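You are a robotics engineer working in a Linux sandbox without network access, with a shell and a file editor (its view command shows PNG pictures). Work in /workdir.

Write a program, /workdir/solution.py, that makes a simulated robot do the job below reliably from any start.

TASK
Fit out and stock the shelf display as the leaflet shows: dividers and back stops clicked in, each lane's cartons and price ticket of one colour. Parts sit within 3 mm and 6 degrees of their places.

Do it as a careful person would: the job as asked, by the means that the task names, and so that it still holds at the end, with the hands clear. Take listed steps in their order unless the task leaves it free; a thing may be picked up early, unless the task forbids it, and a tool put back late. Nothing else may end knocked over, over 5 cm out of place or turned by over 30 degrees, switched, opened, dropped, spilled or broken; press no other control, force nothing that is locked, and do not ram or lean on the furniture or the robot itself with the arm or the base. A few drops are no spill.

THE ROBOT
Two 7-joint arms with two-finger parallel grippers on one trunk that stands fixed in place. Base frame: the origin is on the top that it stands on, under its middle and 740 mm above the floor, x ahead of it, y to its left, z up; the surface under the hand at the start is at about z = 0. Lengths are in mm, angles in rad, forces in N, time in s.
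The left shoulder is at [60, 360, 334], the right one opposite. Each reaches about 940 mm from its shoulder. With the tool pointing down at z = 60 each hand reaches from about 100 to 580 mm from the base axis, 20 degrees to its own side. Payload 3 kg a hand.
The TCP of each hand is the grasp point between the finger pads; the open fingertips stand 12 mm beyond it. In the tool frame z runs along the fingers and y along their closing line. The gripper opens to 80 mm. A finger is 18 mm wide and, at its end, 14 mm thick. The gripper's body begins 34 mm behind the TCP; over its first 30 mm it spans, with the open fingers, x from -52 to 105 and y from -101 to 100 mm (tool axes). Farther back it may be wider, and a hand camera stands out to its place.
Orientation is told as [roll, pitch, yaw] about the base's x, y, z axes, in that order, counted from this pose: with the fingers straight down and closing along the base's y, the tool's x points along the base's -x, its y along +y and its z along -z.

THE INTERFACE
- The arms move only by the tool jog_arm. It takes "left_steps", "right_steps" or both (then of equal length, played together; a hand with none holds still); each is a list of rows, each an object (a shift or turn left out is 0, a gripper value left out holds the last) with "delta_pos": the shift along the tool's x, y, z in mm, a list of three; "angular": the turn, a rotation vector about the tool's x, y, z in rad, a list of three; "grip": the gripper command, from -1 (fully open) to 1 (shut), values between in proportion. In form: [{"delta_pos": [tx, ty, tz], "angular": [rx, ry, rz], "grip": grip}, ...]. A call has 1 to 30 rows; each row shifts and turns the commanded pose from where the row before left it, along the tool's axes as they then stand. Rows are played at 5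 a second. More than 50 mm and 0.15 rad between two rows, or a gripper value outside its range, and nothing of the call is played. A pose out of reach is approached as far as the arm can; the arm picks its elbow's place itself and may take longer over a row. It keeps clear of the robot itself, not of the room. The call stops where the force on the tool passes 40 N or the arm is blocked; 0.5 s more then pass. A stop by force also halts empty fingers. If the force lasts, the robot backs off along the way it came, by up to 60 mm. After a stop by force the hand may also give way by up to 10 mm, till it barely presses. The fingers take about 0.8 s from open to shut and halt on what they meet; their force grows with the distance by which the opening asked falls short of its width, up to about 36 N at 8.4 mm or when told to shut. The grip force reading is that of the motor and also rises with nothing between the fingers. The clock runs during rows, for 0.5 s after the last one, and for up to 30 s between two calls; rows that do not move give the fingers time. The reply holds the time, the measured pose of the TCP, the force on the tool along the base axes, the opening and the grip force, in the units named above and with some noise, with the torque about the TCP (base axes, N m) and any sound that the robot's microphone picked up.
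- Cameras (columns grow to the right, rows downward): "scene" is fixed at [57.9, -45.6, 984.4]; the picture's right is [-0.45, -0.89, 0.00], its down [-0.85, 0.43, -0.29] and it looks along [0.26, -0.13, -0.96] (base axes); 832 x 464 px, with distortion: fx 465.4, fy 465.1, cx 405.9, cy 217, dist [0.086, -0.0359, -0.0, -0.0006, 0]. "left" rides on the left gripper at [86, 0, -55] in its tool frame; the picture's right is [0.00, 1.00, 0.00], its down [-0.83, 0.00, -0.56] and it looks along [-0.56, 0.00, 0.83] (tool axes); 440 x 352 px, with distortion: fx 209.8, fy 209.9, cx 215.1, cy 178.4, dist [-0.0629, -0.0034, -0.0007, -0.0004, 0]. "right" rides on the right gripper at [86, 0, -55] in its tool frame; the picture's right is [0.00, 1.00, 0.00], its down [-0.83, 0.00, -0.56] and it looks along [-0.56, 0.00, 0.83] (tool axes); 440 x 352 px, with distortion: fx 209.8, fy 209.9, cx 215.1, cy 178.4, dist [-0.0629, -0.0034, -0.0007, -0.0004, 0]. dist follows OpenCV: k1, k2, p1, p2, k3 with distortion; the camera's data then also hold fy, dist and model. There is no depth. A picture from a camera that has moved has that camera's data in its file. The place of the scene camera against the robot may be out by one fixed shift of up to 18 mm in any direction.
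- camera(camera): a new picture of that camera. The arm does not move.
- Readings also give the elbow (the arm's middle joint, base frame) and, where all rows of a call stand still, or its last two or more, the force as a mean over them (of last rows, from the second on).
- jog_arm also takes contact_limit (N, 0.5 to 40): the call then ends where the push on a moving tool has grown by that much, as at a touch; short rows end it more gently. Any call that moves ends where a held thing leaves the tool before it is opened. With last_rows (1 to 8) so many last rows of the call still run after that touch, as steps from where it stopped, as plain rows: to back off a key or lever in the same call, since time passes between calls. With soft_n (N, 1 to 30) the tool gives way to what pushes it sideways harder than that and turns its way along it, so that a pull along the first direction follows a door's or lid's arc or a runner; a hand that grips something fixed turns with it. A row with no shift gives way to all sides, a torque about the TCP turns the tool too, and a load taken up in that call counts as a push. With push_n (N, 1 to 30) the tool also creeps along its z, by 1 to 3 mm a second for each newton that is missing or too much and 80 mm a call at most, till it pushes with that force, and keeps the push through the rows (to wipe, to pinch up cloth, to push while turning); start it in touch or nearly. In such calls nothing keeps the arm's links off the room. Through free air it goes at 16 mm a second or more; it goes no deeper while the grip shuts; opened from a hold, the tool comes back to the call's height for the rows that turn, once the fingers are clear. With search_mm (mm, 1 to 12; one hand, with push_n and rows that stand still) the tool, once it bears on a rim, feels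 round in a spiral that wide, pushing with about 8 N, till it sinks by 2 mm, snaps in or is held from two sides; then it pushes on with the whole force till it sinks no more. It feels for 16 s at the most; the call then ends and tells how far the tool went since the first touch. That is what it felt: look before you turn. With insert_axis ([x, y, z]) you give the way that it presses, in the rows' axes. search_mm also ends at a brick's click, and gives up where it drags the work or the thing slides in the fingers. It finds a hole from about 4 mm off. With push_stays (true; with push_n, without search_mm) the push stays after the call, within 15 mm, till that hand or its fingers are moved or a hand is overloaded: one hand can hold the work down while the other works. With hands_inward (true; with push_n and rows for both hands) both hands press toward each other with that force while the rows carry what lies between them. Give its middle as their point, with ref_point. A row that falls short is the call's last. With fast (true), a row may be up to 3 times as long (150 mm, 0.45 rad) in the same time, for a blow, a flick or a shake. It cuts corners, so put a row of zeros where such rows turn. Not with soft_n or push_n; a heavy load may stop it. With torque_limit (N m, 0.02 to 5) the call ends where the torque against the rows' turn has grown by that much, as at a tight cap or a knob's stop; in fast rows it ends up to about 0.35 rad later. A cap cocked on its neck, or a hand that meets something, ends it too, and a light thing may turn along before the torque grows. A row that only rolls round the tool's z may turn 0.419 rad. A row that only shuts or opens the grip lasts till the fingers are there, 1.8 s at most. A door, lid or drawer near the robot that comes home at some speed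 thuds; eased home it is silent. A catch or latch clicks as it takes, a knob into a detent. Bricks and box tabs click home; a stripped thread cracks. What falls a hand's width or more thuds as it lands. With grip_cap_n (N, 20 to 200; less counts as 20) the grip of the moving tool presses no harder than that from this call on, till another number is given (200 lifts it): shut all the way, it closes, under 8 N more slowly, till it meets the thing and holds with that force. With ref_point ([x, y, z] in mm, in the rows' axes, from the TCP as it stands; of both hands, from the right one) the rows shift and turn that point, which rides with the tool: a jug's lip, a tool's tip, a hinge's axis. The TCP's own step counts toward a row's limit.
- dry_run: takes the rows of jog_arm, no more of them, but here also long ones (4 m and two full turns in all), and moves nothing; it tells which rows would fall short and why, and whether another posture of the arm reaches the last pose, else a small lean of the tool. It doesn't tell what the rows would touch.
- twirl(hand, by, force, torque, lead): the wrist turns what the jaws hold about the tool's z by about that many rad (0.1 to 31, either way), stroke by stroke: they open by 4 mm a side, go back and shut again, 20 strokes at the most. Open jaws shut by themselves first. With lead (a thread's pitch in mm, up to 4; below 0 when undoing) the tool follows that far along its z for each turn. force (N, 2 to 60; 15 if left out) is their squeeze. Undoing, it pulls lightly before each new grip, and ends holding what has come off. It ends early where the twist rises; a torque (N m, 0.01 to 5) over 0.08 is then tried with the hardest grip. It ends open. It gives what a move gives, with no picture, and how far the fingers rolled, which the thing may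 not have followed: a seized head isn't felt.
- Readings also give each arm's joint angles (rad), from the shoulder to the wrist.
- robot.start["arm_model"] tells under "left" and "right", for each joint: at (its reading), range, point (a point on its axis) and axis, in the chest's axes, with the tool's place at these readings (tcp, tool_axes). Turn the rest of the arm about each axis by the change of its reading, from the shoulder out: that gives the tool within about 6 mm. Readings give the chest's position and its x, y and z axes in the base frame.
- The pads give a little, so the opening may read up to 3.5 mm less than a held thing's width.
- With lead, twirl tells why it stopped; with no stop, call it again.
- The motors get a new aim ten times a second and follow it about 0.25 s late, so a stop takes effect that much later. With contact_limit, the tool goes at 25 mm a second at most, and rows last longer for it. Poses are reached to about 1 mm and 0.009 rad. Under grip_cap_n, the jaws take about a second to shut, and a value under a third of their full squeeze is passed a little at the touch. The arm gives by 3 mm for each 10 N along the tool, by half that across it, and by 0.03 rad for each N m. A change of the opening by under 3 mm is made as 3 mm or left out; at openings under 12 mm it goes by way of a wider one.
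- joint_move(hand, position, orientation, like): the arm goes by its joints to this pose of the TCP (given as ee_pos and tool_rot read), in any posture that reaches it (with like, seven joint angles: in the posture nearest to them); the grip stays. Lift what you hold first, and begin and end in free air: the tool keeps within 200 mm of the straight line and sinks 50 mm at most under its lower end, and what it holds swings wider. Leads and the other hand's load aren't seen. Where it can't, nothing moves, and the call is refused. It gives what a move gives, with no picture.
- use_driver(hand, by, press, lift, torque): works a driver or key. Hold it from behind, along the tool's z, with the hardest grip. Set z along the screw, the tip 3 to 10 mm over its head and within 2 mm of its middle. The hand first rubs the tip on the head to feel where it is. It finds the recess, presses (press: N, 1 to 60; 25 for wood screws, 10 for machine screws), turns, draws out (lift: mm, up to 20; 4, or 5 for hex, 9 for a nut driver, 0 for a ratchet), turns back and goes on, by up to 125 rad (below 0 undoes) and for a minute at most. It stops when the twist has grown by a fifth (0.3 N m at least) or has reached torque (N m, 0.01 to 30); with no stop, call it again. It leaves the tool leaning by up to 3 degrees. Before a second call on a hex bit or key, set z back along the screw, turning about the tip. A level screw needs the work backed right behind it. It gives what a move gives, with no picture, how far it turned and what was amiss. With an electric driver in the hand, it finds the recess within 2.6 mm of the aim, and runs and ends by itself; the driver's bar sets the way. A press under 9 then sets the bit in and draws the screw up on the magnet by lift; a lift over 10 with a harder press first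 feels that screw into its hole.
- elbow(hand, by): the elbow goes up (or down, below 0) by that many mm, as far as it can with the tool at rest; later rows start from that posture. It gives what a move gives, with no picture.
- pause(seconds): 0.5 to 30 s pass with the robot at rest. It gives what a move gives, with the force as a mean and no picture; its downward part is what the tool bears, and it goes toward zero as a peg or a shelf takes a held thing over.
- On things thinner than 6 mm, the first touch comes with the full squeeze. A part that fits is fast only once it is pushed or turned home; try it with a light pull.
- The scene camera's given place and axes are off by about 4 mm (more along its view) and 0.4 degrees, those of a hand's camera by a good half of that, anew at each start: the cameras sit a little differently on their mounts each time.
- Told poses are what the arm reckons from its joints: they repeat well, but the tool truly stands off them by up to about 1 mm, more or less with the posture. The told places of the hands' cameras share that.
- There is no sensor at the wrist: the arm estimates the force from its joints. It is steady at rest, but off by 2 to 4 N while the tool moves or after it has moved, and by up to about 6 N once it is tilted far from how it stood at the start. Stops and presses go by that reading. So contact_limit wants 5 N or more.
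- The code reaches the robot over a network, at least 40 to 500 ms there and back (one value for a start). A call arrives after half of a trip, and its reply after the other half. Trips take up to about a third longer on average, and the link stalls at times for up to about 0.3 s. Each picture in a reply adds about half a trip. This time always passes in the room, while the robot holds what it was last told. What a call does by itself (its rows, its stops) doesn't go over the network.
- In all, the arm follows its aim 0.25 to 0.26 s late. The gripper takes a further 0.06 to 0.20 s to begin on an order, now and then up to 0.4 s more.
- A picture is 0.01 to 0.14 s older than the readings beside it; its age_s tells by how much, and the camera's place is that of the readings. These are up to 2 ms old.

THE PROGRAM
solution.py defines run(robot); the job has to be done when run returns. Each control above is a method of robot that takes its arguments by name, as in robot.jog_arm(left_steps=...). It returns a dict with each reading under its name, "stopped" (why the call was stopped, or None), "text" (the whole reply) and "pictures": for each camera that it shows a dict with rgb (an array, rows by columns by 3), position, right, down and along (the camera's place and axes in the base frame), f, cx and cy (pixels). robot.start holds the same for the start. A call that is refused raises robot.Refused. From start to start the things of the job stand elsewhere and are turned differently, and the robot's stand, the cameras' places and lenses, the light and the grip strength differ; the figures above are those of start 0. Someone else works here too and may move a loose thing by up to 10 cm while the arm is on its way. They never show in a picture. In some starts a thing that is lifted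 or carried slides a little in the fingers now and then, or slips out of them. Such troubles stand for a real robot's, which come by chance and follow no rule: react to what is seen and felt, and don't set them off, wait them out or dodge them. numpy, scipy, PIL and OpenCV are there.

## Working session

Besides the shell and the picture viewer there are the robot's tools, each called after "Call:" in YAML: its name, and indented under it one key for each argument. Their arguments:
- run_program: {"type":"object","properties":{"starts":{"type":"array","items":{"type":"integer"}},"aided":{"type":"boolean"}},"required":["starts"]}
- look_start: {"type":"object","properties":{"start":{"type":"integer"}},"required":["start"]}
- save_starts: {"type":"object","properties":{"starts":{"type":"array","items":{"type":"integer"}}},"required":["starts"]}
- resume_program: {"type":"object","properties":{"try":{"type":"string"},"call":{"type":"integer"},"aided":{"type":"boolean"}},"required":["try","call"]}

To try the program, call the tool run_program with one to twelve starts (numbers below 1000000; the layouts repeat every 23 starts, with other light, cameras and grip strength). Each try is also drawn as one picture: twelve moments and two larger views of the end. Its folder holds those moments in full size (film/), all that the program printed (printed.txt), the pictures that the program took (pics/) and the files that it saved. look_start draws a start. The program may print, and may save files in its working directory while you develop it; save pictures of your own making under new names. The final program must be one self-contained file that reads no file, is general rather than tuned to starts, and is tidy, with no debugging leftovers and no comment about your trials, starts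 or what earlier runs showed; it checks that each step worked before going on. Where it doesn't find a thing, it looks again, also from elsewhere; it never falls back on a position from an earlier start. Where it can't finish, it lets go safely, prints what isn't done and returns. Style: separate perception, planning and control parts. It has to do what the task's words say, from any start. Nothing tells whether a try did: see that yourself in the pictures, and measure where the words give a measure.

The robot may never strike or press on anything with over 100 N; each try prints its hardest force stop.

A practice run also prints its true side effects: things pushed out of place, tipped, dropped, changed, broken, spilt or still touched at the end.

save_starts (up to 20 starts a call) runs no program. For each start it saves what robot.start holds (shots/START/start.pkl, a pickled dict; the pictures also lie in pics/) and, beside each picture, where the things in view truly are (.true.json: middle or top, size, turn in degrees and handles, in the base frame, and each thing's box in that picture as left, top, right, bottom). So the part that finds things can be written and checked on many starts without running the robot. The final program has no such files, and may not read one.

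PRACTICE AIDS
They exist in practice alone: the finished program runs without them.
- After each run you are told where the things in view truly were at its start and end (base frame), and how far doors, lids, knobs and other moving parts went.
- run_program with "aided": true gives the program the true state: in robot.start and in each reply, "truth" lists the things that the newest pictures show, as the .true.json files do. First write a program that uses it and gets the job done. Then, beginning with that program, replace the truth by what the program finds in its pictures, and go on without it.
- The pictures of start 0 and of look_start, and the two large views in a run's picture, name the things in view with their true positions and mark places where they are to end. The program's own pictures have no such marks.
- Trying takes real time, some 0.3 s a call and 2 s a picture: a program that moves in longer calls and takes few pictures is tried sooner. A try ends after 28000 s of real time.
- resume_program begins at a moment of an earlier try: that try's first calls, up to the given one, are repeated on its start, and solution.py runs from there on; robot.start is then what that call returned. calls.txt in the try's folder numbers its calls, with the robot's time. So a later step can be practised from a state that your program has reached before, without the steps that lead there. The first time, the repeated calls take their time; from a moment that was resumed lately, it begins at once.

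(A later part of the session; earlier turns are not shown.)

```bash
cd /workdir && sed -n 60,90p dev/trace.py | cut -c1-330; cat > dev/ins.py <<'E'
import glob,re,pickle,collections,numpy as np,sys
RIM={'divider':10,'back stop':5,'fence':10,'ticket':8,'header':20}
rows=[]
for f in sorted(glob.glob('/workdir/runs/0[2-9]*/trace.txt')):
    run=f.split('/')[-2]
    if int(run[:3])<int(sys.argv[1]): continue
    kind=None;cur=None
    for l in open(f):
        m=re.search(r'CARRY (?:blue |green |orange )?(divider|back stop|fence|carton|ticket|header|\S+)',l)
        if m: kind=m[1]; seat=' seat ' in l; tries=0
        if 'RELEAVE' in l: tries+=1
        if ' ins [' in l:
            v=[float(x) for x in re.search(r'ins \[(.*?)\]',l)[1].split()]
            if cur is None: cur=dict(run=run,kind=kind,seat=seat,call=int(l.split()[0]),steps=[],tries=tries); rows.append(cur)
            cur['steps'].append((int(l.split()[0]),v,'search' in l,'push_n' in l,'snap' in l,'touch' in l))
        elif cur is not None: cur['end']=l.strip(); cur=None
pickle.dump(rows,open('/tmp/ins.pkl','wb'))
C=collections.Counter()
for r in rows:
    if not r['seat'] or r['kind']=='carton': continue
    S=r['steps']; searched=any(s[2] for s in S); snap=any(s[4] for s in S); miss='did not go' in r.get('end','')
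    C[r['kind'],'searched' if searched else 'direct','snap' if snap else 'miss' if miss else 'other' if 'SETBACK' in r.get('end','') else 'quiet']+=1
    if r['kind'] in('divider','back stop','fence') and not snap and 'SETBACK' not in r.get('end',''): print(r['run'],r['call'],r['kind'],r['tries'],searched,S[-1][1],r.get('end','')[-45:])
for k in sorted(C): print(*k,C[k])
E
python3 dev/ins.py 25; grep -n "Kind(" -A3 src/d_models.py | cut -c1-190
```

```text
    r=_fit(*a,**k); _LAST[:]=[f'm{r.match:.2f} n{r.seen}',*_LAST[1:][-3:],round(float(r.match),2)]; return r
_GOAL=[None]
_wrap(Handler,'_insert',before=lambda s,t,st:_GOAL.__setitem__(0,(t[-1],st)),after=lambda s,m,r,*a:_GOAL.__setitem__(0,None))
def _jog(s,m,r,h,*a,**k):
    st=(s.reply['stopped'] or '').replace('stopped in ','').replace('the force on the tool changed by as much as was asked; the commanded pose now lies on the row\'s line, as far along as the tool got','touch')
    extra=[x for x in s.reply['text'].split('chest axes')[-1].split('\n')[1:] if x.startswith('heard')]
    if _GOAL[0]:
        g,station=_GOAL[0]; e=station.where[:3,:3].T@(s.tool(h)[:3,3]-g[:3,3])
        if e[2]<station.rim+3 or st: note('   ins',e.round(1),s.force(h),{x:y for x,y in k.items() if x in('push_n','search_mm')} or '',st,extra or '')
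    elif st or extra: note('   jog',s.tool(h)[:3,3],s.force(h),st,extra or '')
_wrap(Rig,'jog',after=_jog)
_wrap(Rig,'set_fingers',after=lambda s,m,r,h,o,**k:(o==0 or s.reply['stopped']) and note('  shut',s.opening(h),s.reply[h+'_gripper_force'],s.force(h),s.reply['stopped'] or ''))
_print=print
def print(*a,**k):
    if 'file' in k: return _print(*a,**k)
    if str(a[0]).startswith('Not done'): _LEFT.append(a[0])
    if not isinstance(a[0],Setback): note('PRINT',*a)
_LEFT=[]; _SB=[]
class _Cap(Exception): pass
def _att(s,*a):
    if len(_SB)>_CAP[0]: raise _Cap()
_CAP=[30]
_wrap(Job,'attempt',before=_att)
def restore(job,state):
    d=dict(state['place'])
    for key in('parts','lost'): d[key]=[Part(_KINDS[k],c,T,None if s is None else SEATS[s]) for k,c,T,s in d[key]]
    for key in('boards','homes'): d[key]={b:d[key][b.name] for b in (BASE,RACK,TRAY)}
    job.place.__dict__.update(d); job.rig.mount=state['mount']
025_start11 345 fence 0 False [0.4, -0.2, -0.1] .0 v1 | true [-0.4  0.4  0. ] dyaw 0 tilt 0/0
025_start11 377 fence 0 True [-2.8, -0.5, 0.3] .0 v1 | true [-0.7  1.2  0. ] dyaw 0 tilt 0/0
025_start11 415 fence 0 False [-1.0, 0.4, 0.2] 0 v1 | true [-0.8 -0.6  0. ] dyaw -0 tilt 0/0
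025_start12 291 back stop 5 False [0.1, -0.1, -0.7]  -0.7  0.   0.   0.   0.7] m0.64 n182 t1.0 v1
025_start12 498 fence 3 True [-1.8, 0.7, 1.0] .0 v1 | true [ 0.6 -0.1  0. ] dyaw 0 tilt 0/0
025_start12 533 fence 0 False [-0.1, 0.0, 0.1] .0 v1 | true [ 0.  -0.9  0. ] dyaw 0 tilt 0/0
025_start12 563 fence 0 True [-0.4, 3.1, -1.0] .0 v1 | true [ 0.5 -0.   0. ] dyaw 0 tilt 0/0
025_start15 383 fence 3 True [-5.6, 1.8, 0.9] .0 v1 | true [-0.4  0.3  0. ] dyaw 0 tilt 1/0
025_start15 414 fence 0 False [-0.5, -0.5, 0.6] t0.0 v1 | true [0.  0.1 0. ] dyaw -0 tilt 0/0
025_start15 447 fence 0 True [1.0, 1.9, 0.1] .0 v1 | true [ 1.9 -1.6  0. ] dyaw 0 tilt 0/0
025_start17 296 fence 0 False [0.4, 0.3, -0.6] 0 v1 | true [ 0.2 -0.6  0. ] dyaw -0 tilt 0/0
025_start17 328 fence 0 False [-0.0, -0.4, -0.1] 0 v1 | true [ 0.2 -0.2  0. ] dyaw -0 tilt 0/0
025_start17 360 fence 0 False [0.3, 0.4, -0.5] 0 v1 | true [ 0.7 -0.5  0. ] dyaw -0 tilt 0/0
025_start18 275 fence 0 False [-0.3, 0.5, -0.1] .0 v1 | true [ 0.9 -0.3  0. ] dyaw 0 tilt 0/0
025_start18 304 fence 0 False [0.6, 0.7, -0.1] 0 v1 | true [ 0.3 -0.4  0. ] dyaw -0 tilt 0/0
025_start18 344 fence 0 False [-0.3, 0.7, 0.1] .0 v1 | true [ 0.8 -0.7  0. ] dyaw 0 tilt 0/0
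025_start19 50 divider 0 False [-0.9, 0.7, 0.6] 0 v1 | true [ 0.3 -0.8  1. ] dyaw -0 tilt 1/0
025_start19 285 back stop 0 False [0.1, -0.6, -0.4]   0.  -0.3  0.  -0.2 -0. ] m0.48 n175 t1.0 v1
025_start19 370 fence 0 False [0.5, -0.1, 0.0] 0 v1 | true [ 1.3 -1.4  0. ] dyaw -0 tilt 0/0
025_start19 402 fence 0 True [0.9, 0.5, -0.1] t0.0 v1 | true [0.1 1.1 0. ] dyaw -0 tilt 0/0
025_start19 437 fence 0 False [-0.7, -0.6, 0.0] .0 v1 | true [ 0.4 -0.9  0. ] dyaw 0 tilt 0/0
025_start20 318 fence 0 False [-0.6, -0.3, -0.3] .0 v1 | true [-0.1  0.8  0. ] dyaw 0 tilt 0/0
025_start20 347 fence 0 False [-0.2, -0.2, 0.9] 0 v1 | true [-0.9 -0.5  0. ] dyaw -1 tilt 0/0
025_start20 376 fence 0 False [-0.1, 0.0, 0.0] .0 v1 | true [ 0.1 -0.   0. ] dyaw 0 tilt 0/0
025_start22 300 fence 0 False [-0.0, 0.2, 0.6] 0 v1 | true [-1.3 -0.2  0. ] dyaw -0 tilt 0/0
025_start22 332 fence 0 False [-0.2, -0.0, 0.5] .0 v1 | true [-0.5 -0.2  0. ] dyaw 2 tilt 0/0
025_start22 380 fence 1 False [0.1, 0.0, -0.5] t0.0 v1 | true [1.6 0.3 0. ] dyaw -0 tilt 0/0
025_start22 495 fence 2 False [0.1, 0.3, 0.3] .0 v1 | true [-0.1 -0.5  0. ] dyaw 1 tilt 0/0
025_start6 266 fence 0 False [0.1, -0.2, -0.1] 0 v1 | true [-0.9 -0.3  0. ] dyaw -1 tilt 1/0
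025_start6 298 fence 0 False [0.3, -0.3, 0.1] 0 v1 | true [-0.5 -1.2  0. ] dyaw -0 tilt 0/0
025_start6 330 fence 0 False [0.4, -0.1, -0.8] .0 v1 | true [-0.3  0.2  0. ] dyaw 0 tilt 0/0
025_start7 403 fence 2 False [-0.3, -0.2, 0.5] .0 v1 | true [ 0.2 -0.2  0. ] dyaw 1 tilt 0/0
025_start7 483 fence 0 False [-0.9, -0.0, 0.7] 0 v1 | true [-0.3 -0.5  0. ] dyaw -0 tilt 0/0
025_start7 525 fence 0 False [-0.3, -0.1, -0.9] .0 v1 | true [-0.1  0.8  0. ] dyaw 0 tilt 0/0
025_start8 353 fence 0 False [0.1, 0.2, -0.6] .0 v1 | true [ 0.2 -0.4  0. ] dyaw 1 tilt 0/0
025_start8 423 fence 0 False [0.4, 0.0, -0.2] .0 v1 | true [-0.9 -0.1  0. ] dyaw 1 tilt 0/0
025_start9 327 fence 0 False [0.1, -0.4, 0.4] t0.0 v1 | true [1.4 0.5 0. ] dyaw -1 tilt 0/0
025_start9 361 fence 0 False [0.0, 0.1, 0.4] 0 v1 | true [ 0.8 -1.   0. ] dyaw -1 tilt 0/0
025_start9 394 fence 0 False [0.4, -0.0, 0.5] .0 v1 | true [ 1.6 -0.7  0. ] dyaw 0 tilt 0/0
028_start0 373 fence 0 False [-0.4, -0.3, -0.1] .0 v1 | true [-0.1  0.6  0. ] dyaw 0 tilt 0/0
028_start0 408 fence 0 False [-0.4, 0.7, 0.2] .0 v1 | true [-0.1 -0.1  0. ] dyaw 0 tilt 0/0
028_start1 618 fence 0 False [0.0, 0.5, -0.3] 0 v1 | true [ 0.2 -1.2  0. ] dyaw -0 tilt 1/0
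028_start10 508 fence 0 False [-0.1, -0.4, 0.6] 0 v1 | true [-0.2 -0.6  0. ] dyaw -0 tilt 0/0
028_start10 576 fence 2 False [0.4, -0.2, -0.0] .0 v1 | true [ 0.4 -1.1  0. ] dyaw 0 tilt 0/0
028_start10 603 fence 0 False [-0.3, -0.0, -0.2] 0 v1 | true [-0.6  0.3  0. ] dyaw -0 tilt 0/0
028_start13 347 fence 0 False [-0.1, 0.2, 0.3] 0 v1 | true [-0.7 -0.3  0. ] dyaw -0 tilt 0/0
028_start13 381 fence 0 False [-0.4, -0.1, 0.8] .0 v1 | true [-0.6  0.1  0. ] dyaw 0 tilt 0/0
028_start14 305 fence 0 False [-0.2, -0.3, 0.6] 0 v1 | true [ 0.1 -0.2  0. ] dyaw -0 tilt 0/0
028_start14 335 fence 0 False [-0.1, -0.7, -0.1]  t0.0 v1 | true [0.7 0.3 0. ] dyaw 0 tilt 0/0
028_start14 365 fence 0 True [-0.2, 0.0, -0.3] t0.0 v1 | true [0.6 0.1 0. ] dyaw -0 tilt 0/0
028_start16 149 divider 1 False [-0.6, -0.9, 0.5]  -0.   0.   0.   0.   0.3] m0.87 n136 t0.0 v1
028_start16 223 divider 1 False [-0.5, -0.7, -0.1] 6 -0.2  0.   0.   0.  -0.2] m0.92 n82 t0.0 v1
028_start16 266 divider 1 False [-0.3, -0.1, 0.8]   0.   0.   0.   0.  -0.2] m0.86 n136 t0.0 v1
028_start16 341 divider 1 False [-0.4, 0.5, -0.1] 3 -0.1  0.   0.   0.  -0.1] m0.92 n82 t0.0 v1
028_start16 390 divider 1 False [-0.6, -0.5, -0.2]  -0.3  0.   0.   0.   0.1] m0.88 n136 t0.0 v1
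028_start16 428 divider 1 False [-0.9, -0.8, 0.3]  -0.7  0.   0.   0.   0.2] m0.91 n120 t0.0 v1
028_start16 473 divider 1 False [0.0, -1.1, -0.2] 1 -0.1  0.   0.   0.   0. ] m0.94 n82 t0.0 v1
028_start16 523 divider 1 False [-0.2, 0.8, 0.3]   0.4  0.   0.   0.  -0.1] m0.89 n120 t0.0 v1
028_start16 568 divider 1 False [0.0, -0.5, 0.1] 1  0.1  0.   0.   0.   0. ] m0.92 n82 t0.0 v1
028_start16 618 divider 1 False [-0.4, -0.5, 0.5]  -0.5  0.   0.   0.  -0.1] m0.87 n136 t0.0 v1
028_start16 932 fence 0 True [-1.3, -0.7, 0.4] .0 v1 | true [ 1.1 -0.   0. ] dyaw 0 tilt 0/0
028_start16 1096 fence 0 False [-0.9, -0.2, 0.5] 0 v1 | true [ 0.4 -0.5  0. ] dyaw -0 tilt 0/0
028_start16 2350 fence 0 False [-0.2, -0.3, -0.1] 0 v1 | true [-0.5  0.2  0. ] dyaw -0 tilt 0/0
028_start2 391 fence 1 True [-0.9, -1.6, -4.4] 0 v1 | true [-0.8 -0.6  0. ] dyaw -1 tilt 5/0
028_start2 426 fence 0 False [0.4, -0.4, 0.1] 0 v1 | true [ 0.  -1.3  0. ] dyaw -1 tilt 0/0
028_start3 463 fence 0 False [-0.1, -0.0, 0.5] 0 v1 | true [-0.5 -0.8  0. ] dyaw -0 tilt 0/0
028_start3 573 fence 0 False [0.1, 0.5, -1.2]  t0.0 v1 | true [0.2 0.  0. ] dyaw 0 tilt 0/0
028_start4 314 fence 0 False [1.0, 0.0, -0.8] 0 v1 | true [-0.2 -0.6  0. ] dyaw -0 tilt 0/0
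028_start4 540 fence 4 False [-0.2, 0.1, -0.1] v1 | true [-0.8 -0.6  0. ] dyaw -1 tilt 180/0
028_start4 621 fence 4 False [-0.2, -0.1, 0.3] v1 | true [-1.3 -0.   0. ] dyaw -1 tilt 180/0
028_start4 1013 fence 1 False [-0.7, 0.1, -0.8] v1 | true [-0.1 -0.2  0. ] dyaw -0 tilt 180/0
028_start4 1081 fence 4 False [0.2, 0.4, 0.1] v1 | true [-0.3 -1.1  0. ] dyaw -1 tilt 180/0
028_start4 1158 fence 4 False [-0.2, 0.2, -0.9]  v1 | true [-0.3 -0.8  0. ] dyaw 0 tilt 180/0
028_start4 1224 fence 3 False [-0.5, 0.4, 0.2]  v1 | true [-0.  -0.8  0. ] dyaw 0 tilt 180/0
028_start5 359 fence 0 False [0.6, 0.3, 1.1] t0.0 v1 | true [0.4 0.3 0. ] dyaw -0 tilt 0/0
028_start5 394 fence 0 True [0.5, 0.9, -1.1] n68 t0.0 v1 | true [0. 0. 0.] dyaw 1 tilt 0/0
028_start5 435 fence 1 False [0.0, 0.4, -0.8] 0 v1 | true [-0.4  0.1  0. ] dyaw -0 tilt 0/0
031_start19 50 divider 0 False [-1.1, 1.1, 0.4] .0 v1 | true [ 0.4 -0.9  1. ] dyaw 0 tilt 1/0
031_start2 325 fence 0 True [-6.8, 0.5, 1.9] t0.0 v1 | true [0.3 1.5 0. ] dyaw -0 tilt 0/0
031_start2 361 fence 0 False [-0.1, -0.4, -0.6] 0 v1 | true [ 0.7 -0.4  0. ] dyaw -0 tilt 0/0
031_start2 396 fence 0 False [-0.4, 0.1, -0.1] 0 v1 | true [-0.2 -0.3  0. ] dyaw -0 tilt 0/0
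032_start14 293 fence 0 False [-0.1, 0.1, 0.2] 0 v1 | true [-0.2 -0.2  0. ] dyaw -0 tilt 0/0
032_start14 322 fence 0 False [0.0, -0.3, -0.3] .0 v1 | true [ 1.  -0.2  0. ] dyaw 0 tilt 0/0
032_start14 351 fence 0 False [-0.3, 0.3, 1.1]  t0.0 v1 | true [0.  0.4 0. ] dyaw 1 tilt 0/0
032_start15 343 fence 0 False [0.8, -0.3, 0.6] .0 v1 | true [ 1.8 -0.3  0. ] dyaw 0 tilt 1/0
032_start15 372 fence 0 False [-0.3, 0.5, 0.6] 0 v1 | true [-0.5 -0.2  0. ] dyaw -0 tilt 0/0
032_start15 405 fence 0 False [1.0, 0.1, 0.3] 0 v1 | true [ 1.7 -1.   0. ] dyaw -0 tilt 0/0
032_start16 321 fence 0 False [-0.3, -0.1, 0.4] t0.0 v1 | true [0.1 0.4 0. ] dyaw -1 tilt 0/0
032_start16 379 fence 0 False [0.2, -0.1, 0.2] 0 v1 | true [-0.1 -0.2  0. ] dyaw -1 tilt 0/0
032_start16 447 fence 0 False [-0.4, 0.2, -0.5] .0 v1 | true [-0.2 -0.6  0. ] dyaw 0 tilt 0/0
032_start19 50 divider 0 False [-1.4, 0.9, 0.3] 0 v1 | true [-0.4 -0.9  1. ] dyaw -0 tilt 1/0
032_start19 412 fence 0 False [-0.0, -0.0, 0.1] 0 v1 | true [-0.1 -1.6  0. ] dyaw -0 tilt 1/0
032_start19 442 fence 0 False [0.7, 0.3, -0.6]  t0.0 v1 | true [0.6 1.4 0. ] dyaw 0 tilt 0/0
032_start19 476 fence 0 True [-0.3, -0.6, -0.1]  t0.0 v1 | true [0.9 0.  0. ] dyaw 1 tilt 0/0
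032_start20 577 fence 0 False [-0.6, 0.6, -0.0] 0 v1 | true [ 0.9 -0.1  0. ] dyaw -0 tilt 0/0
032_start20 606 fence 0 False [-0.3, -0.2, 0.8] t0.0 v1 | true [0.1 0.1 0. ] dyaw -1 tilt 0/0
032_start20 634 fence 0 False [-0.0, -0.5, 0.4] 0 v1 | true [ 0.2 -0.4  0. ] dyaw -0 tilt 0/0
032_start21 393 fence 0 False [-0.1, -0.2, 0.7]  t0.0 v1 | true [0.1 0.4 0. ] dyaw 0 tilt 1/0
032_start21 441 fence 1 False [-0.1, -0.5, -0.5] .0 v1 | true [-0.2 -0.1  0. ] dyaw 0 tilt 0/0
032_start5 504 fence 0 False [0.6, 0.5, 0.0] 0 v1 | true [ 1.  -0.5  0. ] dyaw -0 tilt 0/0
032_start5 696 fence 0 False [-0.0, -0.2, -1.0] v1 | true [-0.3 -0.5  0. ] dyaw -0 tilt 180/0
032_start5 784 fence 0 False [0.0, -0.2, 0.5] v1 | true [-0.2  0.4  0. ] dyaw -0 tilt 180/0
032_start7 384 fence 1 False [-0.2, -0.2, 0.7] .0 v1 | true [ 0.8 -0.9  0. ] dyaw 0 tilt 0/0
032_start7 463 fence 0 False [-0.1, -0.2, 0.8] 0 v1 | true [ 0.1 -0.5  0. ] dyaw -0 tilt 0/0
032_start7 503 fence 0 True [-2.2, 0.3, 1.4]  v1 | true [-0.1 -1.1  5. ] dyaw -0 tilt 15/0
032_start7 550 fence 0 False [-0.2, -0.4, 0.3] .0 v1 | true [-0.  -0.3  0. ] dyaw 0 tilt 0/0
032_start8 374 fence 0 False [0.2, 0.4, -0.2] .0 v1 | true [ 0.3 -0.4  0. ] dyaw 0 tilt 0/0
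032_start8 404 fence 0 False [-0.3, 0.2, 0.1] 0 v1 | true [-0.1 -0.6  0. ] dyaw -0 tilt 0/0
032_start8 474 fence 0 False [0.4, -0.2, 1.1] 0 v1 | true [-0.9 -0.5  0. ] dyaw -0 tilt 0/0
035_start21 102 fence 0 False [0.1, 0.1, 0.2]  v1 | true [-0.5 -0.4  0. ] dyaw 0 tilt 180/0
036_start7 120 fence 0 True [-1.0, -0.1, 0.8] .0 v1 | true [-0.1 -0.2  0. ] dyaw 0 tilt 1/0
036_start7 153 fence 0 False [-0.7, 0.4, 0.0] 0 v1 | true [-0.2 -0.3  0. ] dyaw -0 tilt 1/0
038_start23 450 fence 0 False [-0.6, -0.2, 0.3] .0 v1 | true [ 0.5 -0.2  0. ] dyaw 0 tilt 0/0
038_start23 482 fence 0 False [0.7, -0.9, -0.2]  t0.0 v1 | true [1.3 0.7 0. ] dyaw 0 tilt 0/0
038_start23 522 fence 2 False [0.7, -0.7, -0.5] .0 v1 | true [-0.8 -0.3  0. ] dyaw 0 tilt 0/0
038_start24 78 divider 0 False [0.9, 0.8, 3.6] .0 v1 | true [-0.4 -1.2 -0.9] dyaw 0 tilt 4/4
038_start24 358 fence 0 False [0.6, 0.1, 0.2] 0 v1 | true [-0.1  0.1  0. ] dyaw -1 tilt 0/0
038_start24 393 fence 0 False [-0.1, -0.4, -0.2] 0 v1 | true [ 1.4 -0.3  0. ] dyaw -1 tilt 1/0
038_start24 462 fence 0 False [-0.3, 0.5, -0.4] t0.0 v1 | true [0.1 0.  0. ] dyaw -0 tilt 0/0
038_start25 291 fence 0 False [-0.5, 0.2, -0.5] .0 v1 | true [-0.1  0.2  0. ] dyaw 0 tilt 0/0
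038_start25 324 fence 0 False [-0.6, 0.1, -0.7] 0 v1 | true [ 0.6 -0.2  0. ] dyaw -0 tilt 0/0
038_start25 359 fence 0 False [0.8, -0.2, -0.9] t0.0 v1 | true [0.3 0.4 0. ] dyaw -0 tilt 0/0
038_start26 300 fence 0 False [0.4, 0.3, 0.7] .0 v1 | true [-0.6  1.   0. ] dyaw 0 tilt 0/0
038_start26 330 fence 0 False [-0.3, 0.1, -0.2] .0 v1 | true [ 0.2 -0.1  0. ] dyaw 0 tilt 0/0
038_start26 358 fence 0 False [-0.1, -0.0, 1.1] .0 v1 | true [-0.4  0.   0. ] dyaw 0 tilt 0/0
038_start26 899 fence 0 True [0.5, -1.0, -0.2]  t0.0 v1 | true [-1.  0.  0.] dyaw 0 tilt 0/0
038_start29 272 fence 0 True [-1.0, -0.0, 0.1] 0 v1 | true [-0.5  0.3  0. ] dyaw -0 tilt 0/0
038_start29 306 fence 0 False [-0.2, -0.3, -0.1] 0 v1 | true [-0.8 -0.5  0. ] dyaw -0 tilt 0/0
038_start29 379 fence 0 False [0.4, -0.4, -0.1] .0 v1 | true [ 0.1 -0.2  0. ] dyaw 0 tilt 0/0
038_start32 323 fence 0 False [0.2, -0.4, 0.2] .0 v1 | true [-1.1 -0.1  0. ] dyaw 0 tilt 0/0
038_start32 353 fence 0 False [0.3, 0.4, -0.3] .0 v1 | true [-1.  -0.4  0. ] dyaw 0 tilt 0/0
038_start32 383 fence 0 False [0.2, -0.0, -0.3] 0 v1 | true [-1.  -1.1  0. ] dyaw -1 tilt 0/0
038_start34 328 fence 0 True [-4.8, -0.3, 0.6] 0 v1 | true [ 0.8 -0.5 -1.9] dyaw -1 tilt 1/3
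038_start34 362 fence 0 False [0.6, 0.2, 0.6] 0 v1 | true [ 0.1 -0.6  0. ] dyaw -0 tilt 0/0
038_start34 398 fence 0 False [1.0, -0.3, 0.1] 0 v1 | true [-0.7  0.3  0. ] dyaw -0 tilt 0/0
038_start36 307 fence 0 False [-0.4, -0.4, -0.4] .0 v1 | true [ 1.6 -0.2  0. ] dyaw 0 tilt 0/0
038_start36 341 fence 0 False [0.3, 0.5, 0.1] 0 v1 | true [-0.5 -0.6  0. ] dyaw -0 tilt 0/0
038_start36 373 fence 0 False [-0.5, -0.3, -0.3] t0.0 v1 | true [0.1 0.4 0. ] dyaw -0 tilt 0/0
038_start40 314 fence 0 False [0.0, -0.1, 0.2] 0 v1 | true [-0.7 -0.5  0. ] dyaw -0 tilt 0/0
038_start40 346 fence 0 False [1.3, -0.6, 0.8] 0 v1 | true [-0.5 -0.2  0. ] dyaw -0 tilt 1/0
038_start40 378 fence 0 False [0.5, 0.2, -0.3] t0.0 v1 | true [1.3 0.1 0. ] dyaw -1 tilt 0/0
038_start45 303 fence 0 False [-0.2, 0.1, 0.5] .0 v1 | true [-0.7 -0.1  0. ] dyaw 0 tilt 0/0
038_start45 334 fence 0 False [-0.3, -0.1, 1.2] .0 v1 | true [-0.9 -0.2  0. ] dyaw 1 tilt 0/0
038_start45 369 fence 0 False [0.4, -0.1, 0.4] .0 v1 | true [-0.3 -0.8  0. ] dyaw 1 tilt 0/0
039_start27 279 fence 0 False [0.4, -0.0, 0.2] 0 v1 | true [ 0.3 -0.   0. ] dyaw -0 tilt 0/0
039_start27 310 fence 0 False [0.4, -0.1, 0.2] 0 v1 | true [-0.2 -0.4  0. ] dyaw -0 tilt 0/0
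039_start27 342 fence 0 False [-0.5, 0.5, 0.3] 0 v1 | true [-0.1 -0.3  0. ] dyaw -0 tilt 0/0
039_start28 323 fence 0 False [0.2, 0.4, 0.9] t0.0 v1 | true [-0. -0.  0.] dyaw -0 tilt 0/0
039_start28 357 fence 0 False [-0.3, 0.5, 0.4]  t0.0 v1 | true [0.4 0.6 0. ] dyaw 0 tilt 0/0
039_start28 394 fence 0 False [-0.8, 0.1, 0.1] .0 v1 | true [-0.6  0.   0. ] dyaw 0 tilt 1/0
039_start30 369 fence 0 False [-0.3, -0.2, 0.2] t0.0 v1 | true [1.1 0.1 0. ] dyaw -0 tilt 0/0
039_start30 402 fence 0 False [-0.3, 0.4, 0.3]  t0.0 v1 | true [0.8 0.3 0. ] dyaw 1 tilt 0/0
039_start30 465 fence 1 False [0.0, 0.7, -0.3] .0 v1 | true [-0.5 -0.1  0. ] dyaw 1 tilt 0/0
039_start31 320 fence 0 False [0.0, -1.0, -0.3] 0 v1 | true [ 0.8 -1.2  0. ] dyaw -0 tilt 0/0
039_start31 355 fence 0 False [0.0, -0.2, 0.1] .0 v1 | true [-1.3 -0.3  0. ] dyaw 0 tilt 0/0
039_start31 419 fence 0 False [-0.1, 0.2, -0.2] .0 v1 | true [-0.2 -0.3  0. ] dyaw 0 tilt 0/0
039_start33 314 fence 0 False [-0.4, -0.1, 0.3] 0 v1 | true [-0.   0.1  0. ] dyaw -0 tilt 1/0
039_start33 341 fence 0 False [-0.4, 0.2, 0.1] 0 v1 | true [-0.5  0.6  0. ] dyaw -0 tilt 1/0
039_start33 369 fence 0 False [-0.4, 0.5, -0.2] .0 v1 | true [-0.  -0.1  0. ] dyaw 0 tilt 0/0
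039_start35 308 fence 0 False [-0.4, 0.1, 0.4]  t0.0 v1 | true [0.4 0.4 0. ] dyaw 0 tilt 0/0
039_start35 342 fence 0 False [0.2, 0.0, 0.4] 0 v1 | true [ 0.6 -0.7  0. ] dyaw -0 tilt 0/0
039_start35 372 fence 0 False [0.1, 0.8, 0.6] .0 v1 | true [-0.2  0.   0. ] dyaw 0 tilt 0/0
039_start37 326 fence 0 False [-0.2, -0.0, -0.4] .0 v1 | true [ 0.  -0.5  0. ] dyaw 0 tilt 1/0
039_start37 356 fence 0 False [-0.6, -0.4, -0.8] .0 v1 | true [-0.4 -0.2  0. ] dyaw 0 tilt 0/0
039_start37 386 fence 0 False [0.1, 0.7, 0.2] 0 v1 | true [ 0.7 -0.8  0. ] dyaw -0 tilt 0/0
039_start38 349 fence 0 True [0.3, -0.4, 0.7] 0 v1 | true [-0.  -1.1  0. ] dyaw -0 tilt 1/0
039_start38 380 fence 0 False [0.4, 0.2, 0.5] .0 v1 | true [-0.3  0.1  0. ] dyaw 1 tilt 1/0
039_start38 456 fence 1 True [2.1, 0.1, 0.6] 0 v1 | true [-0.2 -0.1  0. ] dyaw -0 tilt 0/0
039_start39 318 fence 0 False [-0.3, 0.1, 0.5] 0 v1 | true [-0.8  0.3  0. ] dyaw -1 tilt 0/0
039_start39 377 fence 0 False [0.2, 0.3, 0.2] .0 v1 | true [-0.8  0.2  0. ] dyaw 0 tilt 0/0
039_start39 443 fence 0 False [0.3, 0.1, -0.4] .0 v1 | true [-0.4  0.   0. ] dyaw 0 tilt 0/0
039_start41 280 fence 0 False [-0.5, 0.2, 0.1] 0 v1 | true [ 0.4 -0.2  0. ] dyaw -0 tilt 0/0
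039_start41 334 fence 0 False [0.3, 0.4, 0.7] 0 v1 | true [ 0.2 -0.4  0. ] dyaw -0 tilt 0/0
039_start41 366 fence 0 False [-0.0, 0.2, -0.4] .0 v1 | true [ 0.2 -1.2  0. ] dyaw 0 tilt 0/0
042_start104 479 fence 0 False [0.0, -0.2, 1.0] 0 v1 | true [ 1.6 -0.5  0. ] dyaw -0 tilt 0/0
042_start104 513 fence 0 False [-0.4, -0.3, 0.5] .0 v1 | true [ 1.4 -0.2  0. ] dyaw 0 tilt 0/0
042_start104 545 fence 0 False [0.5, 0.3, 0.7] 0 v1 | true [ 0.8 -1.   0. ] dyaw -1 tilt 0/0
042_start127 388 fence 1 False [-0.3, 0.3, 0.4] .0 v1 | true [-0.2 -0.3  0. ] dyaw 1 tilt 0/0
042_start127 422 fence 0 False [-1.4, 0.4, 0.7] 0 v1 | true [-0.2  0.1  0. ] dyaw -0 tilt 0/0
042_start127 452 fence 0 False [0.8, 0.6, 0.1] .0 v1 | true [ 0.3 -0.3  0. ] dyaw 0 tilt 0/0
042_start42 46 divider 0 True [-0.8, 0.8, 6.8] t0.0 v1 | true [4.  0.8 5. ] dyaw -0 tilt 4/0
042_start42 149 divider 0 True [0.3, 1.1, 7.6] 1 | true [  0.4 132.3   0. ] dyaw -0 tilt 0/0
042_start42 473 fence 0 False [0.4, 0.0, 0.2] .0 v1 | true [-0.4 -0.   0. ] dyaw 0 tilt 0/0
042_start42 510 fence 1 False [-0.5, -0.0, -1.4]  t0.0 v1 | true [0.1 0.1 0. ] dyaw 0 tilt 0/0
042_start42 537 fence 0 False [0.1, -0.4, 0.6] t0.0 v1 | true [0.6 1.  0. ] dyaw -0 tilt 1/0
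042_start42 578 fence 0 False [0.0, -0.4, -0.7] 0 v1 | true [-0.1  1.1  0. ] dyaw -0 tilt 0/0
042_start42 618 divider 0 False [0.8, -1.6, 3.0] t0.0 v1 | true [1.4 0.8 1. ] dyaw -0 tilt 1/0
042_start43 447 fence 0 False [-0.4, 0.3, 0.1]  t0.0 v1 | true [1.4 0.8 0. ] dyaw 0 tilt 1/0
042_start43 476 fence 0 False [0.0, -0.1, 0.9] 0 v1 | true [ 0.3 -1.   0. ] dyaw -0 tilt 0/0
042_start43 507 fence 0 False [0.1, -0.0, 0.0] 0 v1 | true [ 0.1 -0.3  0. ] dyaw -0 tilt 0/0
042_start44 336 fence 0 False [-0.3, -0.0, -0.3] .0 v1 | true [-0.2  0.6  0. ] dyaw 1 tilt 0/0
042_start44 368 fence 0 False [-0.5, 0.1, -0.8] .0 v1 | true [ 0.  -0.2  0. ] dyaw 0 tilt 0/0
042_start44 401 fence 0 False [-0.0, 0.2, -0.6] 0 v1 | true [ 0.2 -0.4  0. ] dyaw -0 tilt 0/0
042_start46 333 fence 0 False [-0.6, -0.5, 1.3] .0 v1 | true [-0.   0.1  0. ] dyaw 0 tilt 0/0
042_start46 370 fence 0 False [0.0, 0.3, 0.2] .0 v1 | true [ 0.1 -0.2  0. ] dyaw 1 tilt 0/0
042_start46 403 fence 0 False [0.3, -0.2, 0.3] 0 v1 | true [-0.2 -0.7  0. ] dyaw -1 tilt 0/0
042_start47 313 fence 0 False [0.3, 0.7, 0.0] 0 v1 | true [-0.4 -0.3  0. ] dyaw -0 tilt 0/0
042_start47 348 fence 0 False [0.5, -0.2, 0.0] t0.0 v1 | true [1.  0.1 0. ] dyaw -1 tilt 0/0
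042_start47 411 fence 0 False [0.1, 0.2, 0.1] t0.0 v1 | true [0.5 0.8 0. ] dyaw -0 tilt 0/0
042_start48 296 fence 0 False [-0.5, -0.1, 0.3]  t0.0 v1 | true [0.7 1.5 0. ] dyaw 0 tilt 0/0
042_start48 329 fence 0 False [-0.7, 0.1, -0.2] .0 v1 | true [-0.  -0.2  0. ] dyaw 0 tilt 0/0
042_start48 364 fence 0 True [2.0, -0.5, -1.4] 0 v1 | true [-0.2  0.   0. ] dyaw -0 tilt 0/0
042_start49 300 fence 0 False [0.2, 0.4, 0.6] t0.0 v1 | true [0.1 0.8 0. ] dyaw -1 tilt 0/0
042_start49 354 fence 1 False [0.1, 0.8, 1.1] 0 v1 | true [ 0.5 -0.4  0. ] dyaw -1 tilt 0/0
042_start49 409 fence 1 False [0.0, 0.7, 0.7] t0.0 v1 | true [0.5 0.4 0. ] dyaw -0 tilt 0/0
042_start68 303 fence 0 False [-0.0, 0.1, 0.0] .0 v1 | true [ 0.3 -0.1  0. ] dyaw 0 tilt 0/0
042_start68 338 fence 0 False [-0.3, 0.3, 1.1] .0 v1 | true [ 0.1 -0.5  0. ] dyaw 0 tilt 0/0
042_start68 372 fence 0 False [-0.3, 0.2, 1.3] .0 v1 | true [-0.6 -0.8  0. ] dyaw 1 tilt 0/0
back stop direct miss 4
back stop direct quiet 2
back stop direct snap 185
back stop searched miss 3
back stop searched snap 12
divider direct miss 2
divider direct quiet 15
divider direct snap 261
divider searched miss 2
divider searched quiet 2
divider searched snap 31
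fence direct miss 11
fence direct quiet 169
fence searched miss 3
fence searched quiet 20
header direct miss 7
header direct quiet 56
header searched miss 4
header searched quiet 14
ticket direct miss 14
ticket direct quiet 157
ticket searched miss 4
ticket searched other 1
ticket searched quiet 28
139:DIVIDER = Kind("divider", (7, 140, 50), 10, ("white",),
140-               Boxes.spanning((-3.5, 3.5, 0, 70, 0, 50), (-3.5, 3.5, -70, 0, 0, 27))
141-               + Boxes.spanning((-3.5, 3.5, 0, 73.7, -22, 0)).at(pose((0, -70, 27), rot_x(np.arctan2(23, 70)))),
142-               lambda colour: Edges.prism([(-70, 0), (70, 0), (70, 50), (0, 50), (-70, 27)], 3.5, colour, 3),
--
144:STOP = Kind("back stop", (36, 34, 58), 6, ("purple",),
145-            Boxes.spanning((-18, 18, -17, -13, 0, 58), (-18, 18, -13, 17, 0, 6), (-2, 2, -13, 4, 6, 17),
146-                           (-2, 2, -13, -6, 17, 29)),
147-            stop_outline, (rot_x(QUARTER), rot_y(QUARTER), rot_y(-QUARTER), rot_x(-np.pi + np.arctan2(52, 30))),
--
149:FENCE = Kind("fence", (44, 3, 38), 10, ("white",), outline=fence_outline, sides=(rot_x(QUARTER),))
150:CARTON = Kind("carton", (50, 34, 80), 0, LANE_COLOURS, sides=(rot_x(QUARTER), rot_y(QUARTER)), heading=(55, 73, 23))
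151:TICKET = Kind("ticket", (48, 3, 30), 7, LANE_COLOURS, outline=ticket_outline, sides=(rot_x(QUARTER), rot_x(-QUARTER)))
152:HEADER = Kind("header", (200, 4, 125), 21, ("yellow",), sides=(rot_x(QUARTER),))
153-
154-
155-@dataclass(eq=False)
--
176:    kind = Kind(name, size, 0, ("dark",))
177-    return [(kind, flat_pose(x, y, yaw, floor)) for x, y in spots]
178-
179-
```

```bash
cd /workdir && cat > /tmp/t6.py <<'E'
import glob,re,collections
C=collections.defaultdict(collections.Counter); L=collections.defaultdict(list)
for f in sorted(glob.glob('/workdir/runs/0[2-9]*/trace.txt')):
    run=f.split('/')[-2]
    if int(run[:3])<25: continue
    kind=None; n=0
    for l in open(f):
        if 'CARRY' in l: kind='divider' in l and ' seat ' in l; n=0
        if 'RELEAVE' in l: kind=None
        if kind and '  leave' in l: g=re.search(r'tip\[(.*?)\] lean(\d+)',l); g=(int(float(g[1].split()[1])),int(g[2]))
        if kind and ' ins [' in l:
            n+='push_n' in l
            if 'snap' in l: k=str(n)+('' if 'push_n' in l else 'j'); C[g][k]+=1; L[int(run.split('start')[1].split('_')[0])%23].append(k); kind=None
        elif kind and n: C[g]['none']+=1; kind=None; L[int(run.split('start')[1].split('_')[0])%23].append('X')
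for g in sorted(C): print(g,dict(sorted(C[g].items())))
print({k:''.join(v) for k,v in sorted(L.items())})
E
python3 /tmp/t6.py; W=110 dev/tx.sh 32 19 48 62
```

```text
(-14, 0) {'2': 1, 'none': 1}
(-14, 15) {'0j': 1, '1': 2, '2': 1}
(-14, 30) {'none': 1}
(-14, 40) {'0j': 1, '3': 2}
(9, 0) {'0j': 81, '1': 58, '2': 58, '3': 4, 'none': 2}
(9, 15) {'0j': 26, '1': 21, '2': 21, 'none': 1}
(9, 30) {'0j': 4}
(28, 0) {'1': 1}
(28, 15) {'none': 5}
(28, 40) {'5': 1, 'none': 1}
{0: '11121112212', 1: '0j1110jX20j20j0j22', 2: '120j1110j210j0j20j12', 3: '0j210j0j10j20j210j', 4: '320j0j2213220j', 5: '0j0j0j2X0j0j0j10j0j0j0j0j', 6: '10j10j10j21', 7: '20j1210j0j220j0j20j0j21', 8: '1120j0j0j0j2220j21131', 9: '22222221', 10: '30j121222121', 11: '0j12120j21', 12: '0j20j0j1110j0j210j0j10j0j31110j0j', 13: '10j110j0j0j', 14: '1110j10j0j0j0j0j0j0j0j0j2', 15: '220j22211X10j2120j0j', 16: '0j10jX0j21210j0j20j0j0j1', 17: '0j222230j2', 18: '10j10j20j0j0j211', 19: 'X0j20jX0j10jX0j20jX0j0jX2X', 20: '10j1111210jX0j225', 21: '0j0j0j20j1120j20j0j', 22: '120j2110j210j21'}
 50 109.6 ins [-0.1 0.1 12.] [-3.4 -1 -1.9] 
 51 111.8 ins [-0.6 0.1 0.9] [-3 -2.2 1.3] row 8 (right hand): touch 
 52 114.4 ins [-0.8 0.6 0.4] [-2.8 -2.5 8.3] {'push_n': 10} 
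 53 116.9 ins [-1 0.9 0.2] [-7 -3.2 17.3] {'push_n': 18} 
 54 119.5 ins [-1.4 0.9 0.3] [-8.4 -6.8 26.3] {'push_n': 28} 
 58 124.0 review divider* [305.3 -41.1] [-1 0.2 0 0 0 -0.] m0.92 n100 t0.0 v1 | true [-0.4 -0.9 1.] dyaw -0 ti
 60 128.5 CARRY divider [184.2 171 8 -108.8 0.] -> [305.4 -107.1 7 -89.9 0.] seat cost 1.9
 take right c0.5 w7 o21.0 tip[0 9 31.] lean0 n2 h140 q[1 0.2 0.4 2.2 -0.1 0.8 -1.4]
 leave right c1.4 w7 o21.0 tip[0 9 31.] lean0 n2 h140 q[0.7 -0.4 0.1 2.8 0 0.7 -2.4]
```

```bash
cd /workdir && ls -t dev/*.py | head -40 | tr '\n' ' '; sed -n 1,135p src/g_routes.py
```

```text
dev/ins.py dev/p41.py dev/p40.py dev/head.py dev/tick2.py dev/tick.py dev/tops.py dev/acc.py dev/trace.py dev/heldev.py dev/heldset2.py dev/held.py dev/plancase.py dev/resume.py dev/p33.py dev/touch.py dev/hook.py dev/drop.py dev/mcrake.py dev/mcdrop.py dev/evalcases.py dev/load.py dev/mkcases.py dev/p29.py dev/why.py dev/feas.py dev/calls.py dev/plan.py dev/p23.py dev/sub.py dev/tr.py dev/dry.py dev/alarms.py dev/heldset.py dev/jumps.py dev/p20.py dev/map.py dev/p19.py dev/p18.py dev/p17.py 

# =============================================================================
# PLANNING: from where a part is to its place, by way of regrasps if need be
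# =============================================================================

USUAL_COST = 1.3  # of an access
REGRASP_COST = 4.0
MISHAP_COST = 2.0
UNSTEADY_COST = 7.0  # of standing a thin part on its edge
STAND_OFF = 70.0  # how far a hand stands back from the other before and after a handover


@dataclass
class Handover:
    """Where a part is passed on in the air, with the postures of the giving hand and of the one that stands off."""
    where: np.ndarray
    giver: np.ndarray
    taker: np.ndarray
    cost: float


@dataclass
class Carry:
    """A part's way from one station to another: in one grasp, from hand to hand, or as the handle of a sliding board."""
    cost: float
    source: Station
    take: Access
    target: Station
    leave: Access
    handover: Handover = None
    slide: list = None


@dataclass
class Hold:
    """A part in a hand: its pose in the tool's frame, the grasp in which it was taken, and where it is to go."""
    part: Part
    hand: str
    pose: np.ndarray
    grasp: Grasp
    target: Station
    tries: int = 0
    misses: int = 0

    def has_slid(self):
        return apart(inverse(self.pose), self.grasp.tool)[0] > 3.0

    def boxes(self):
        return self.part.kind.boxes.at(self.pose)

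    def true_grasp(self):
        return replace(self.grasp, tool=inverse(self.pose))


def cheapest(trials, limit=np.inf):
    """Each trial yields rising costs and at last its plan; the cheapest goes on, and those far on are favoured."""
    queue = [(0.0, 0, k, trial) for k, trial in enumerate(trials)]
    while queue:
        _, stage, k, trial = heapq.heappop(queue)
        found = next(trial, np.inf)
        if not isinstance(found, float):
            return found
        if found < limit:
            heapq.heappush(queue, (found - 0.25 * stage, stage + 1, k, trial))
    return None


def accesses(cost, ends):
    """A trial of the accesses (station, hand, grasp, taking), quick checks first; returns the cost and the accesses."""
    costs, found = [USUAL_COST] * len(ends), []
    yield cost + sum(costs)
    for k, (station, hand, grasp, taking) in enumerate(ends):
        costs[k] = float(station.least_cost(hand, grasp, taking))
        yield cost + sum(costs)
    for k, (station, hand, grasp, _) in enumerate(ends):
        found.append(station.access(hand, grasp))
        costs[k] = float(found[-1].cost) if found[-1] else np.inf
        yield cost + sum(costs)
    return cost + sum(costs), found


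def mishap_cost(part, hand, grasp):
    """What has gone wrong with a part counts against that hand, and most against grasps like the one that it used."""
    return float(sum(MISHAP_COST * count * (0.3 + 0.7 * (apart(grasp.tool, used.tool)[1] < 0.3))
                     for (side, used), count in part.mishaps.items() if side == hand and count))


def direct_trial(source, target, hand, grasp, backward):
    order = -1 if backward else 1
    ends = [(source, hand, grasp, True), (target, hand, grasp, False)]
    cost = grasp.cost + target.cost + mishap_cost(source.part, hand, grasp)
    cost, found = yield from accesses(cost, ends[::order])
    take, leave = found[::order]
    yield Carry(cost, source, take, target, leave)


def backed(tool, distance):
    return tool @ pose(-distance * Z)


@functools.cache
def handover_room(given, taken):
    """The least gap between two hands that pass a part on in these grasps."""
    giver, taker = (hand_boxes(grasp.width + 14) for grasp in (given, taken))
    return min(min(giver.at(given.tool).gap(taker.at(backed(taken.tool, back))),
                   giver.at(backed(given.tool, back)).gap(taker.at(taken.tool))) for back in (0, 15, 35, STAND_OFF))


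def find_handover(place, kind, hand, given, taken):
    """A handover from `hand` to the other, low over the bench, with both tools slanting down toward the part."""
    obstacles = place.room(TALLEST_PART)
    ahead, toward = given.tool[:3, 2], taken.tool[:3, 2]
    across = unit(ahead - toward) * (1 if hand == "right" else -1)
    up = -unit(ahead + toward)
    level = np.array([np.cross(across, up), across, up])
    hands = Boxes.joined(hand_boxes(grasp.width + 14).at(grasp.tool) for grasp in (given, taken)) + kind.boxes
    found = []
    for (x, y), yaw, tilt in itertools.product(((400, 0), (400, -120), (330, -50)), (0, 0.5, -0.5), (0, 0.4, -0.4)):
        where = pose((x, y, 0), rot_z(yaw) @ rot_y(tilt) @ level)
        where = shifted(where, (TALLEST_PART + HEADROOM + 10 - hands.at(where).corners()[..., 2].min()) * Z)
        giving, taking = where @ given.tool, where @ taken.tool
        if hands.at(where).gap(obstacles) < 25:
            continue
        givers, first = Space(hand, obstacles, PARKED).rated_postures([backed(giving, STAND_OFF), giving], margin=15)
        if len(givers):
            takers, second = Space(other_hand(hand), obstacles, givers[0]).rated_postures(
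                spaced([taking, backed(taking, STAND_OFF)], 35), near_work=True, margin=15)
            if len(takers):
                found.append(Handover(where, givers[0], takers[0], first[0] + second[0]))
                if found[-1].cost < 2:
                    break
    return min(found, key=lambda handover: handover.cost, default=None)
```

```bash
cd /workdir && sed -n 135,248p src/g_routes.py; cat dev/plan.py | head -30
```

```text
def passed_trial(place, source, target, hand, given, taken):
    ends = [(source, hand, given, True), (target, other_hand(hand), taken, False)]
    cost = REGRASP_COST + given.cost + taken.cost + target.cost + mishap_cost(source.part, hand, given)
    cost, (take, leave) = yield from accesses(cost + 1.0, ends)
    handover = handover_room(given, taken) > 6 and find_handover(place, source.part.kind, hand, given, taken)
    if handover:
        yield cost + handover.cost / 2 - 1.0
        yield Carry(cost + handover.cost / 2 - 1.0, source, take, target, leave, handover)


def best_carry(place, source, targets, limit=np.inf, backward=False, more=()):
    """The cheapest carry to any of the targets. A part that lies may go from hand to hand, which sets it upright."""
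    grasps = [grasp for grasp in (*GRASPS[source.part.kind], *more) if (source.where @ grasp.tool)[2, 2] < -0.45]
    trials = [direct_trial(source, target, hand, grasp, backward) for target in targets for grasp in grasps
              for hand in HANDS]
    if not is_upright(source.where):
        upright = [grasp for grasp in GRASPS[source.part.kind] if grasp.firm and grasp.cost < 1.2]
        trials += [passed_trial(place, source, target, hand, given, taken) for target in targets for given in grasps
                   for taken in upright if is_upright(target.where) and given.tool[:3, 2] @ taken.tool[:3, 2] < 0.3
                   for hand in HANDS]
    return cheapest(trials, limit)


def best_access(station, taking, limit=np.inf, more=()):
    def trial(hand, grasp):
        _, (access,) = yield from accesses(grasp.cost, [(station, hand, grasp, taking)])
        yield access

    return cheapest((trial(hand, grasp) for grasp in (*GRASPS[station.part.kind], *more) for hand in HANDS), limit)


def is_vacant(place, part, where):
    """Whether no other loose part stands where this one would."""
    others = Boxes.joined(other.boxes() for other in place.parts if other is not part and not other.seat)
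    return part.kind.boxes.at(where).gap(others) > 0


def seat_stations(place, part, seat):
    return [Station(place, part, place.base @ seat.pose @ like, 0.3 * k, seat, part.kind.rim)
            for k, like in enumerate(part.kind.likenesses) if is_vacant(place, part, place.base @ seat.pose)]


def bench_spots(place, part, count, away=()):
    """Free spots on the bench with the most room round them, preferring those that both hands reach."""
    spots = grid_of(np.arange(160, place.ahead - 110, 15.0), np.arange(place.right + 120, place.left(), 15.0), [8.0])
    around = place.room()[1:] + place.things([part], fine=False) + FOOT_ROOM
    room = around.distance(spots).min(-1) - part.kind.size[:2].max() / 2
    reach = np.array([np.linalg.norm((spots - SHOULDER[hand])[:, :2], axis=1) for hand in HANDS])
    awkward = (np.maximum(reach - 680, 0) + np.maximum(290 - reach, 0)).clip(0, 150).sum(0)
    merit = np.where(room > 20, np.minimum(room, 70) - 0.3 * awkward, -np.inf)
    for point in away:
        merit[np.linalg.norm((spots - point)[:, :2], axis=1) < 170] = -np.inf
    found = []
    while len(found) < count and merit.max(initial=-np.inf) > -np.inf:
        found.append(spots[merit.argmax(), :2])
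        merit[np.linalg.norm(spots[:, :2] - found[-1], axis=1) < 100] = -np.inf
    return found


def bench_stations(place, part, rest, count, away=(), cost=0.0):
    """Spots on the bench for a part that is tilted as in the pose `rest`."""
    rest = shifted(rest, -np.append(apply(rest, part.kind.middle)[:2], part.kind.boxes.at(rest).corners()[..., 2].min()))
    return [Station(place, part, flat_pose(*spot, yaw) @ rest, cost) for spot in bench_spots(place, part, count, away)
            for yaw in np.arange(0, 2 * np.pi / (len(part.kind.likenesses) if is_upright(rest) else 1), np.pi / 4)]


def clip_stations(place, part):
    """The holders' free clips that a part fits into."""
    poses = [where @ stand @ like for board, where in place.boards.items() for held, stand in board.stands
             if held.size[:2].min() == part.kind.size[:2].min() for like in part.kind.likenesses]
    return [Station(place, part, where, 1.0, rim=CLIP_HEIGHT) for where in poses if is_vacant(place, part, where)]


def resting_stations(place, part):
    """Where a part can wait between two carries."""
    kind = part.kind
    lying = [] if is_upright(part.pose) else bench_stations(place, part, kind.rest_of(part.pose), 4)
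    if kind in (CARTON, STOP):
        return lying + bench_stations(place, part, np.eye(4), 4)
    slots = [Station(place, part, place.base @ seat.pose @ like, rim=TICKET.rim) for seat in place.open_seats(SEATS)
             if kind in (FENCE, TICKET) and seat.kind is TICKET for like in kind.likenesses]
    on_edge = [] if kind is HEADER else bench_stations(place, part, np.eye(4), 2, cost=UNSTEADY_COST)
    return lying + [station for station in clip_stations(place, part) + slots + on_edge
                    if is_vacant(place, part, station.where)
                    and (part not in place.parts or misplacement(kind, station.where, part.pose)[0] > 10)]


def waypoints(place, part, targets, limit=np.inf):
    """Ever more resting stations from which a part gets on to the targets: in one carry, then in two."""
    waiting, ends = resting_stations(place, part), list(targets)
    for _ in range(2):
        onward = [(rest, best_carry(place, rest, ends, limit - rest.cost - REGRASP_COST - 2, backward=True))
                  for rest in waiting]
        waiting = [rest for rest, carry in onward if not carry]
        for rest, carry in onward:
            if carry:
                rest.cost += REGRASP_COST + carry.cost
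                ends.append(rest)
        yield ends[len(targets):]


def route(place, part, seat, limit=np.inf):
    """The first carry of a part's cheapest way to its seat, with the cost of the whole way; None if there is none."""
    source, targets = Station(place, part, part.pose), seat_stations(place, part, seat)
    best = best_carry(place, source, targets, limit)
    limit = best.cost if best else limit
    more = [] if best or is_upright(part.pose) else source.rough_grasps()
    if limit > REGRASP_COST + 5 and best_access(source, True, more=more) and any(best_access(end, False) for end in targets):
        for rests in waypoints(place, part, targets, limit):
            best = best_carry(place, source, rests, limit) or more and best_carry(place, source, rests, limit, more=more) or best
            if best:
                break
    return best
def planview(W,text='',sc=.5):
    im=np.full((int(900*sc),int(1250*sc),3),245,np.uint8)
    def px(p): return np.stack([(550-p[...,1])*sc,(780-p[...,0])*sc],-1)
    def put(B,col,fill=True):
        for c in B.corners():
            h=cv2.convexHull(px(c).round().astype(np.int32)); cv2.fillConvexPoly(im,h,col) if fill else cv2.polylines(im,[h],True,col,1)
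    put(W.room()[1:3],(120,120,120)); put(W.room()[3:],(200,200,200)); put(FOOT_ROOM,(210,210,255)); put(TRUNK[:1],(150,150,200))
    for h,T in W.boards.items(): put(h.plate.at(T),(190,170,130))
    put(BASE_BOXES[:1].at(W.base),(160,160,160)); put(Boxes.spanning((-100,100,-90,-86,0,9)).at(W.base),(255,0,0))
    C={'blue':(40,80,220),'orange':(240,130,20),'green':(30,160,50),'white':(255,255,255),'purple':(150,40,170),'yellow':(230,210,0)}
    for p in W.parts: put(p.boxes(),C[p.colour]); put(p.boxes()[:1],(0,0,0),False)
    cv2.putText(im,str(text),(5,20),0,.7,(255,0,0),2); return im
```

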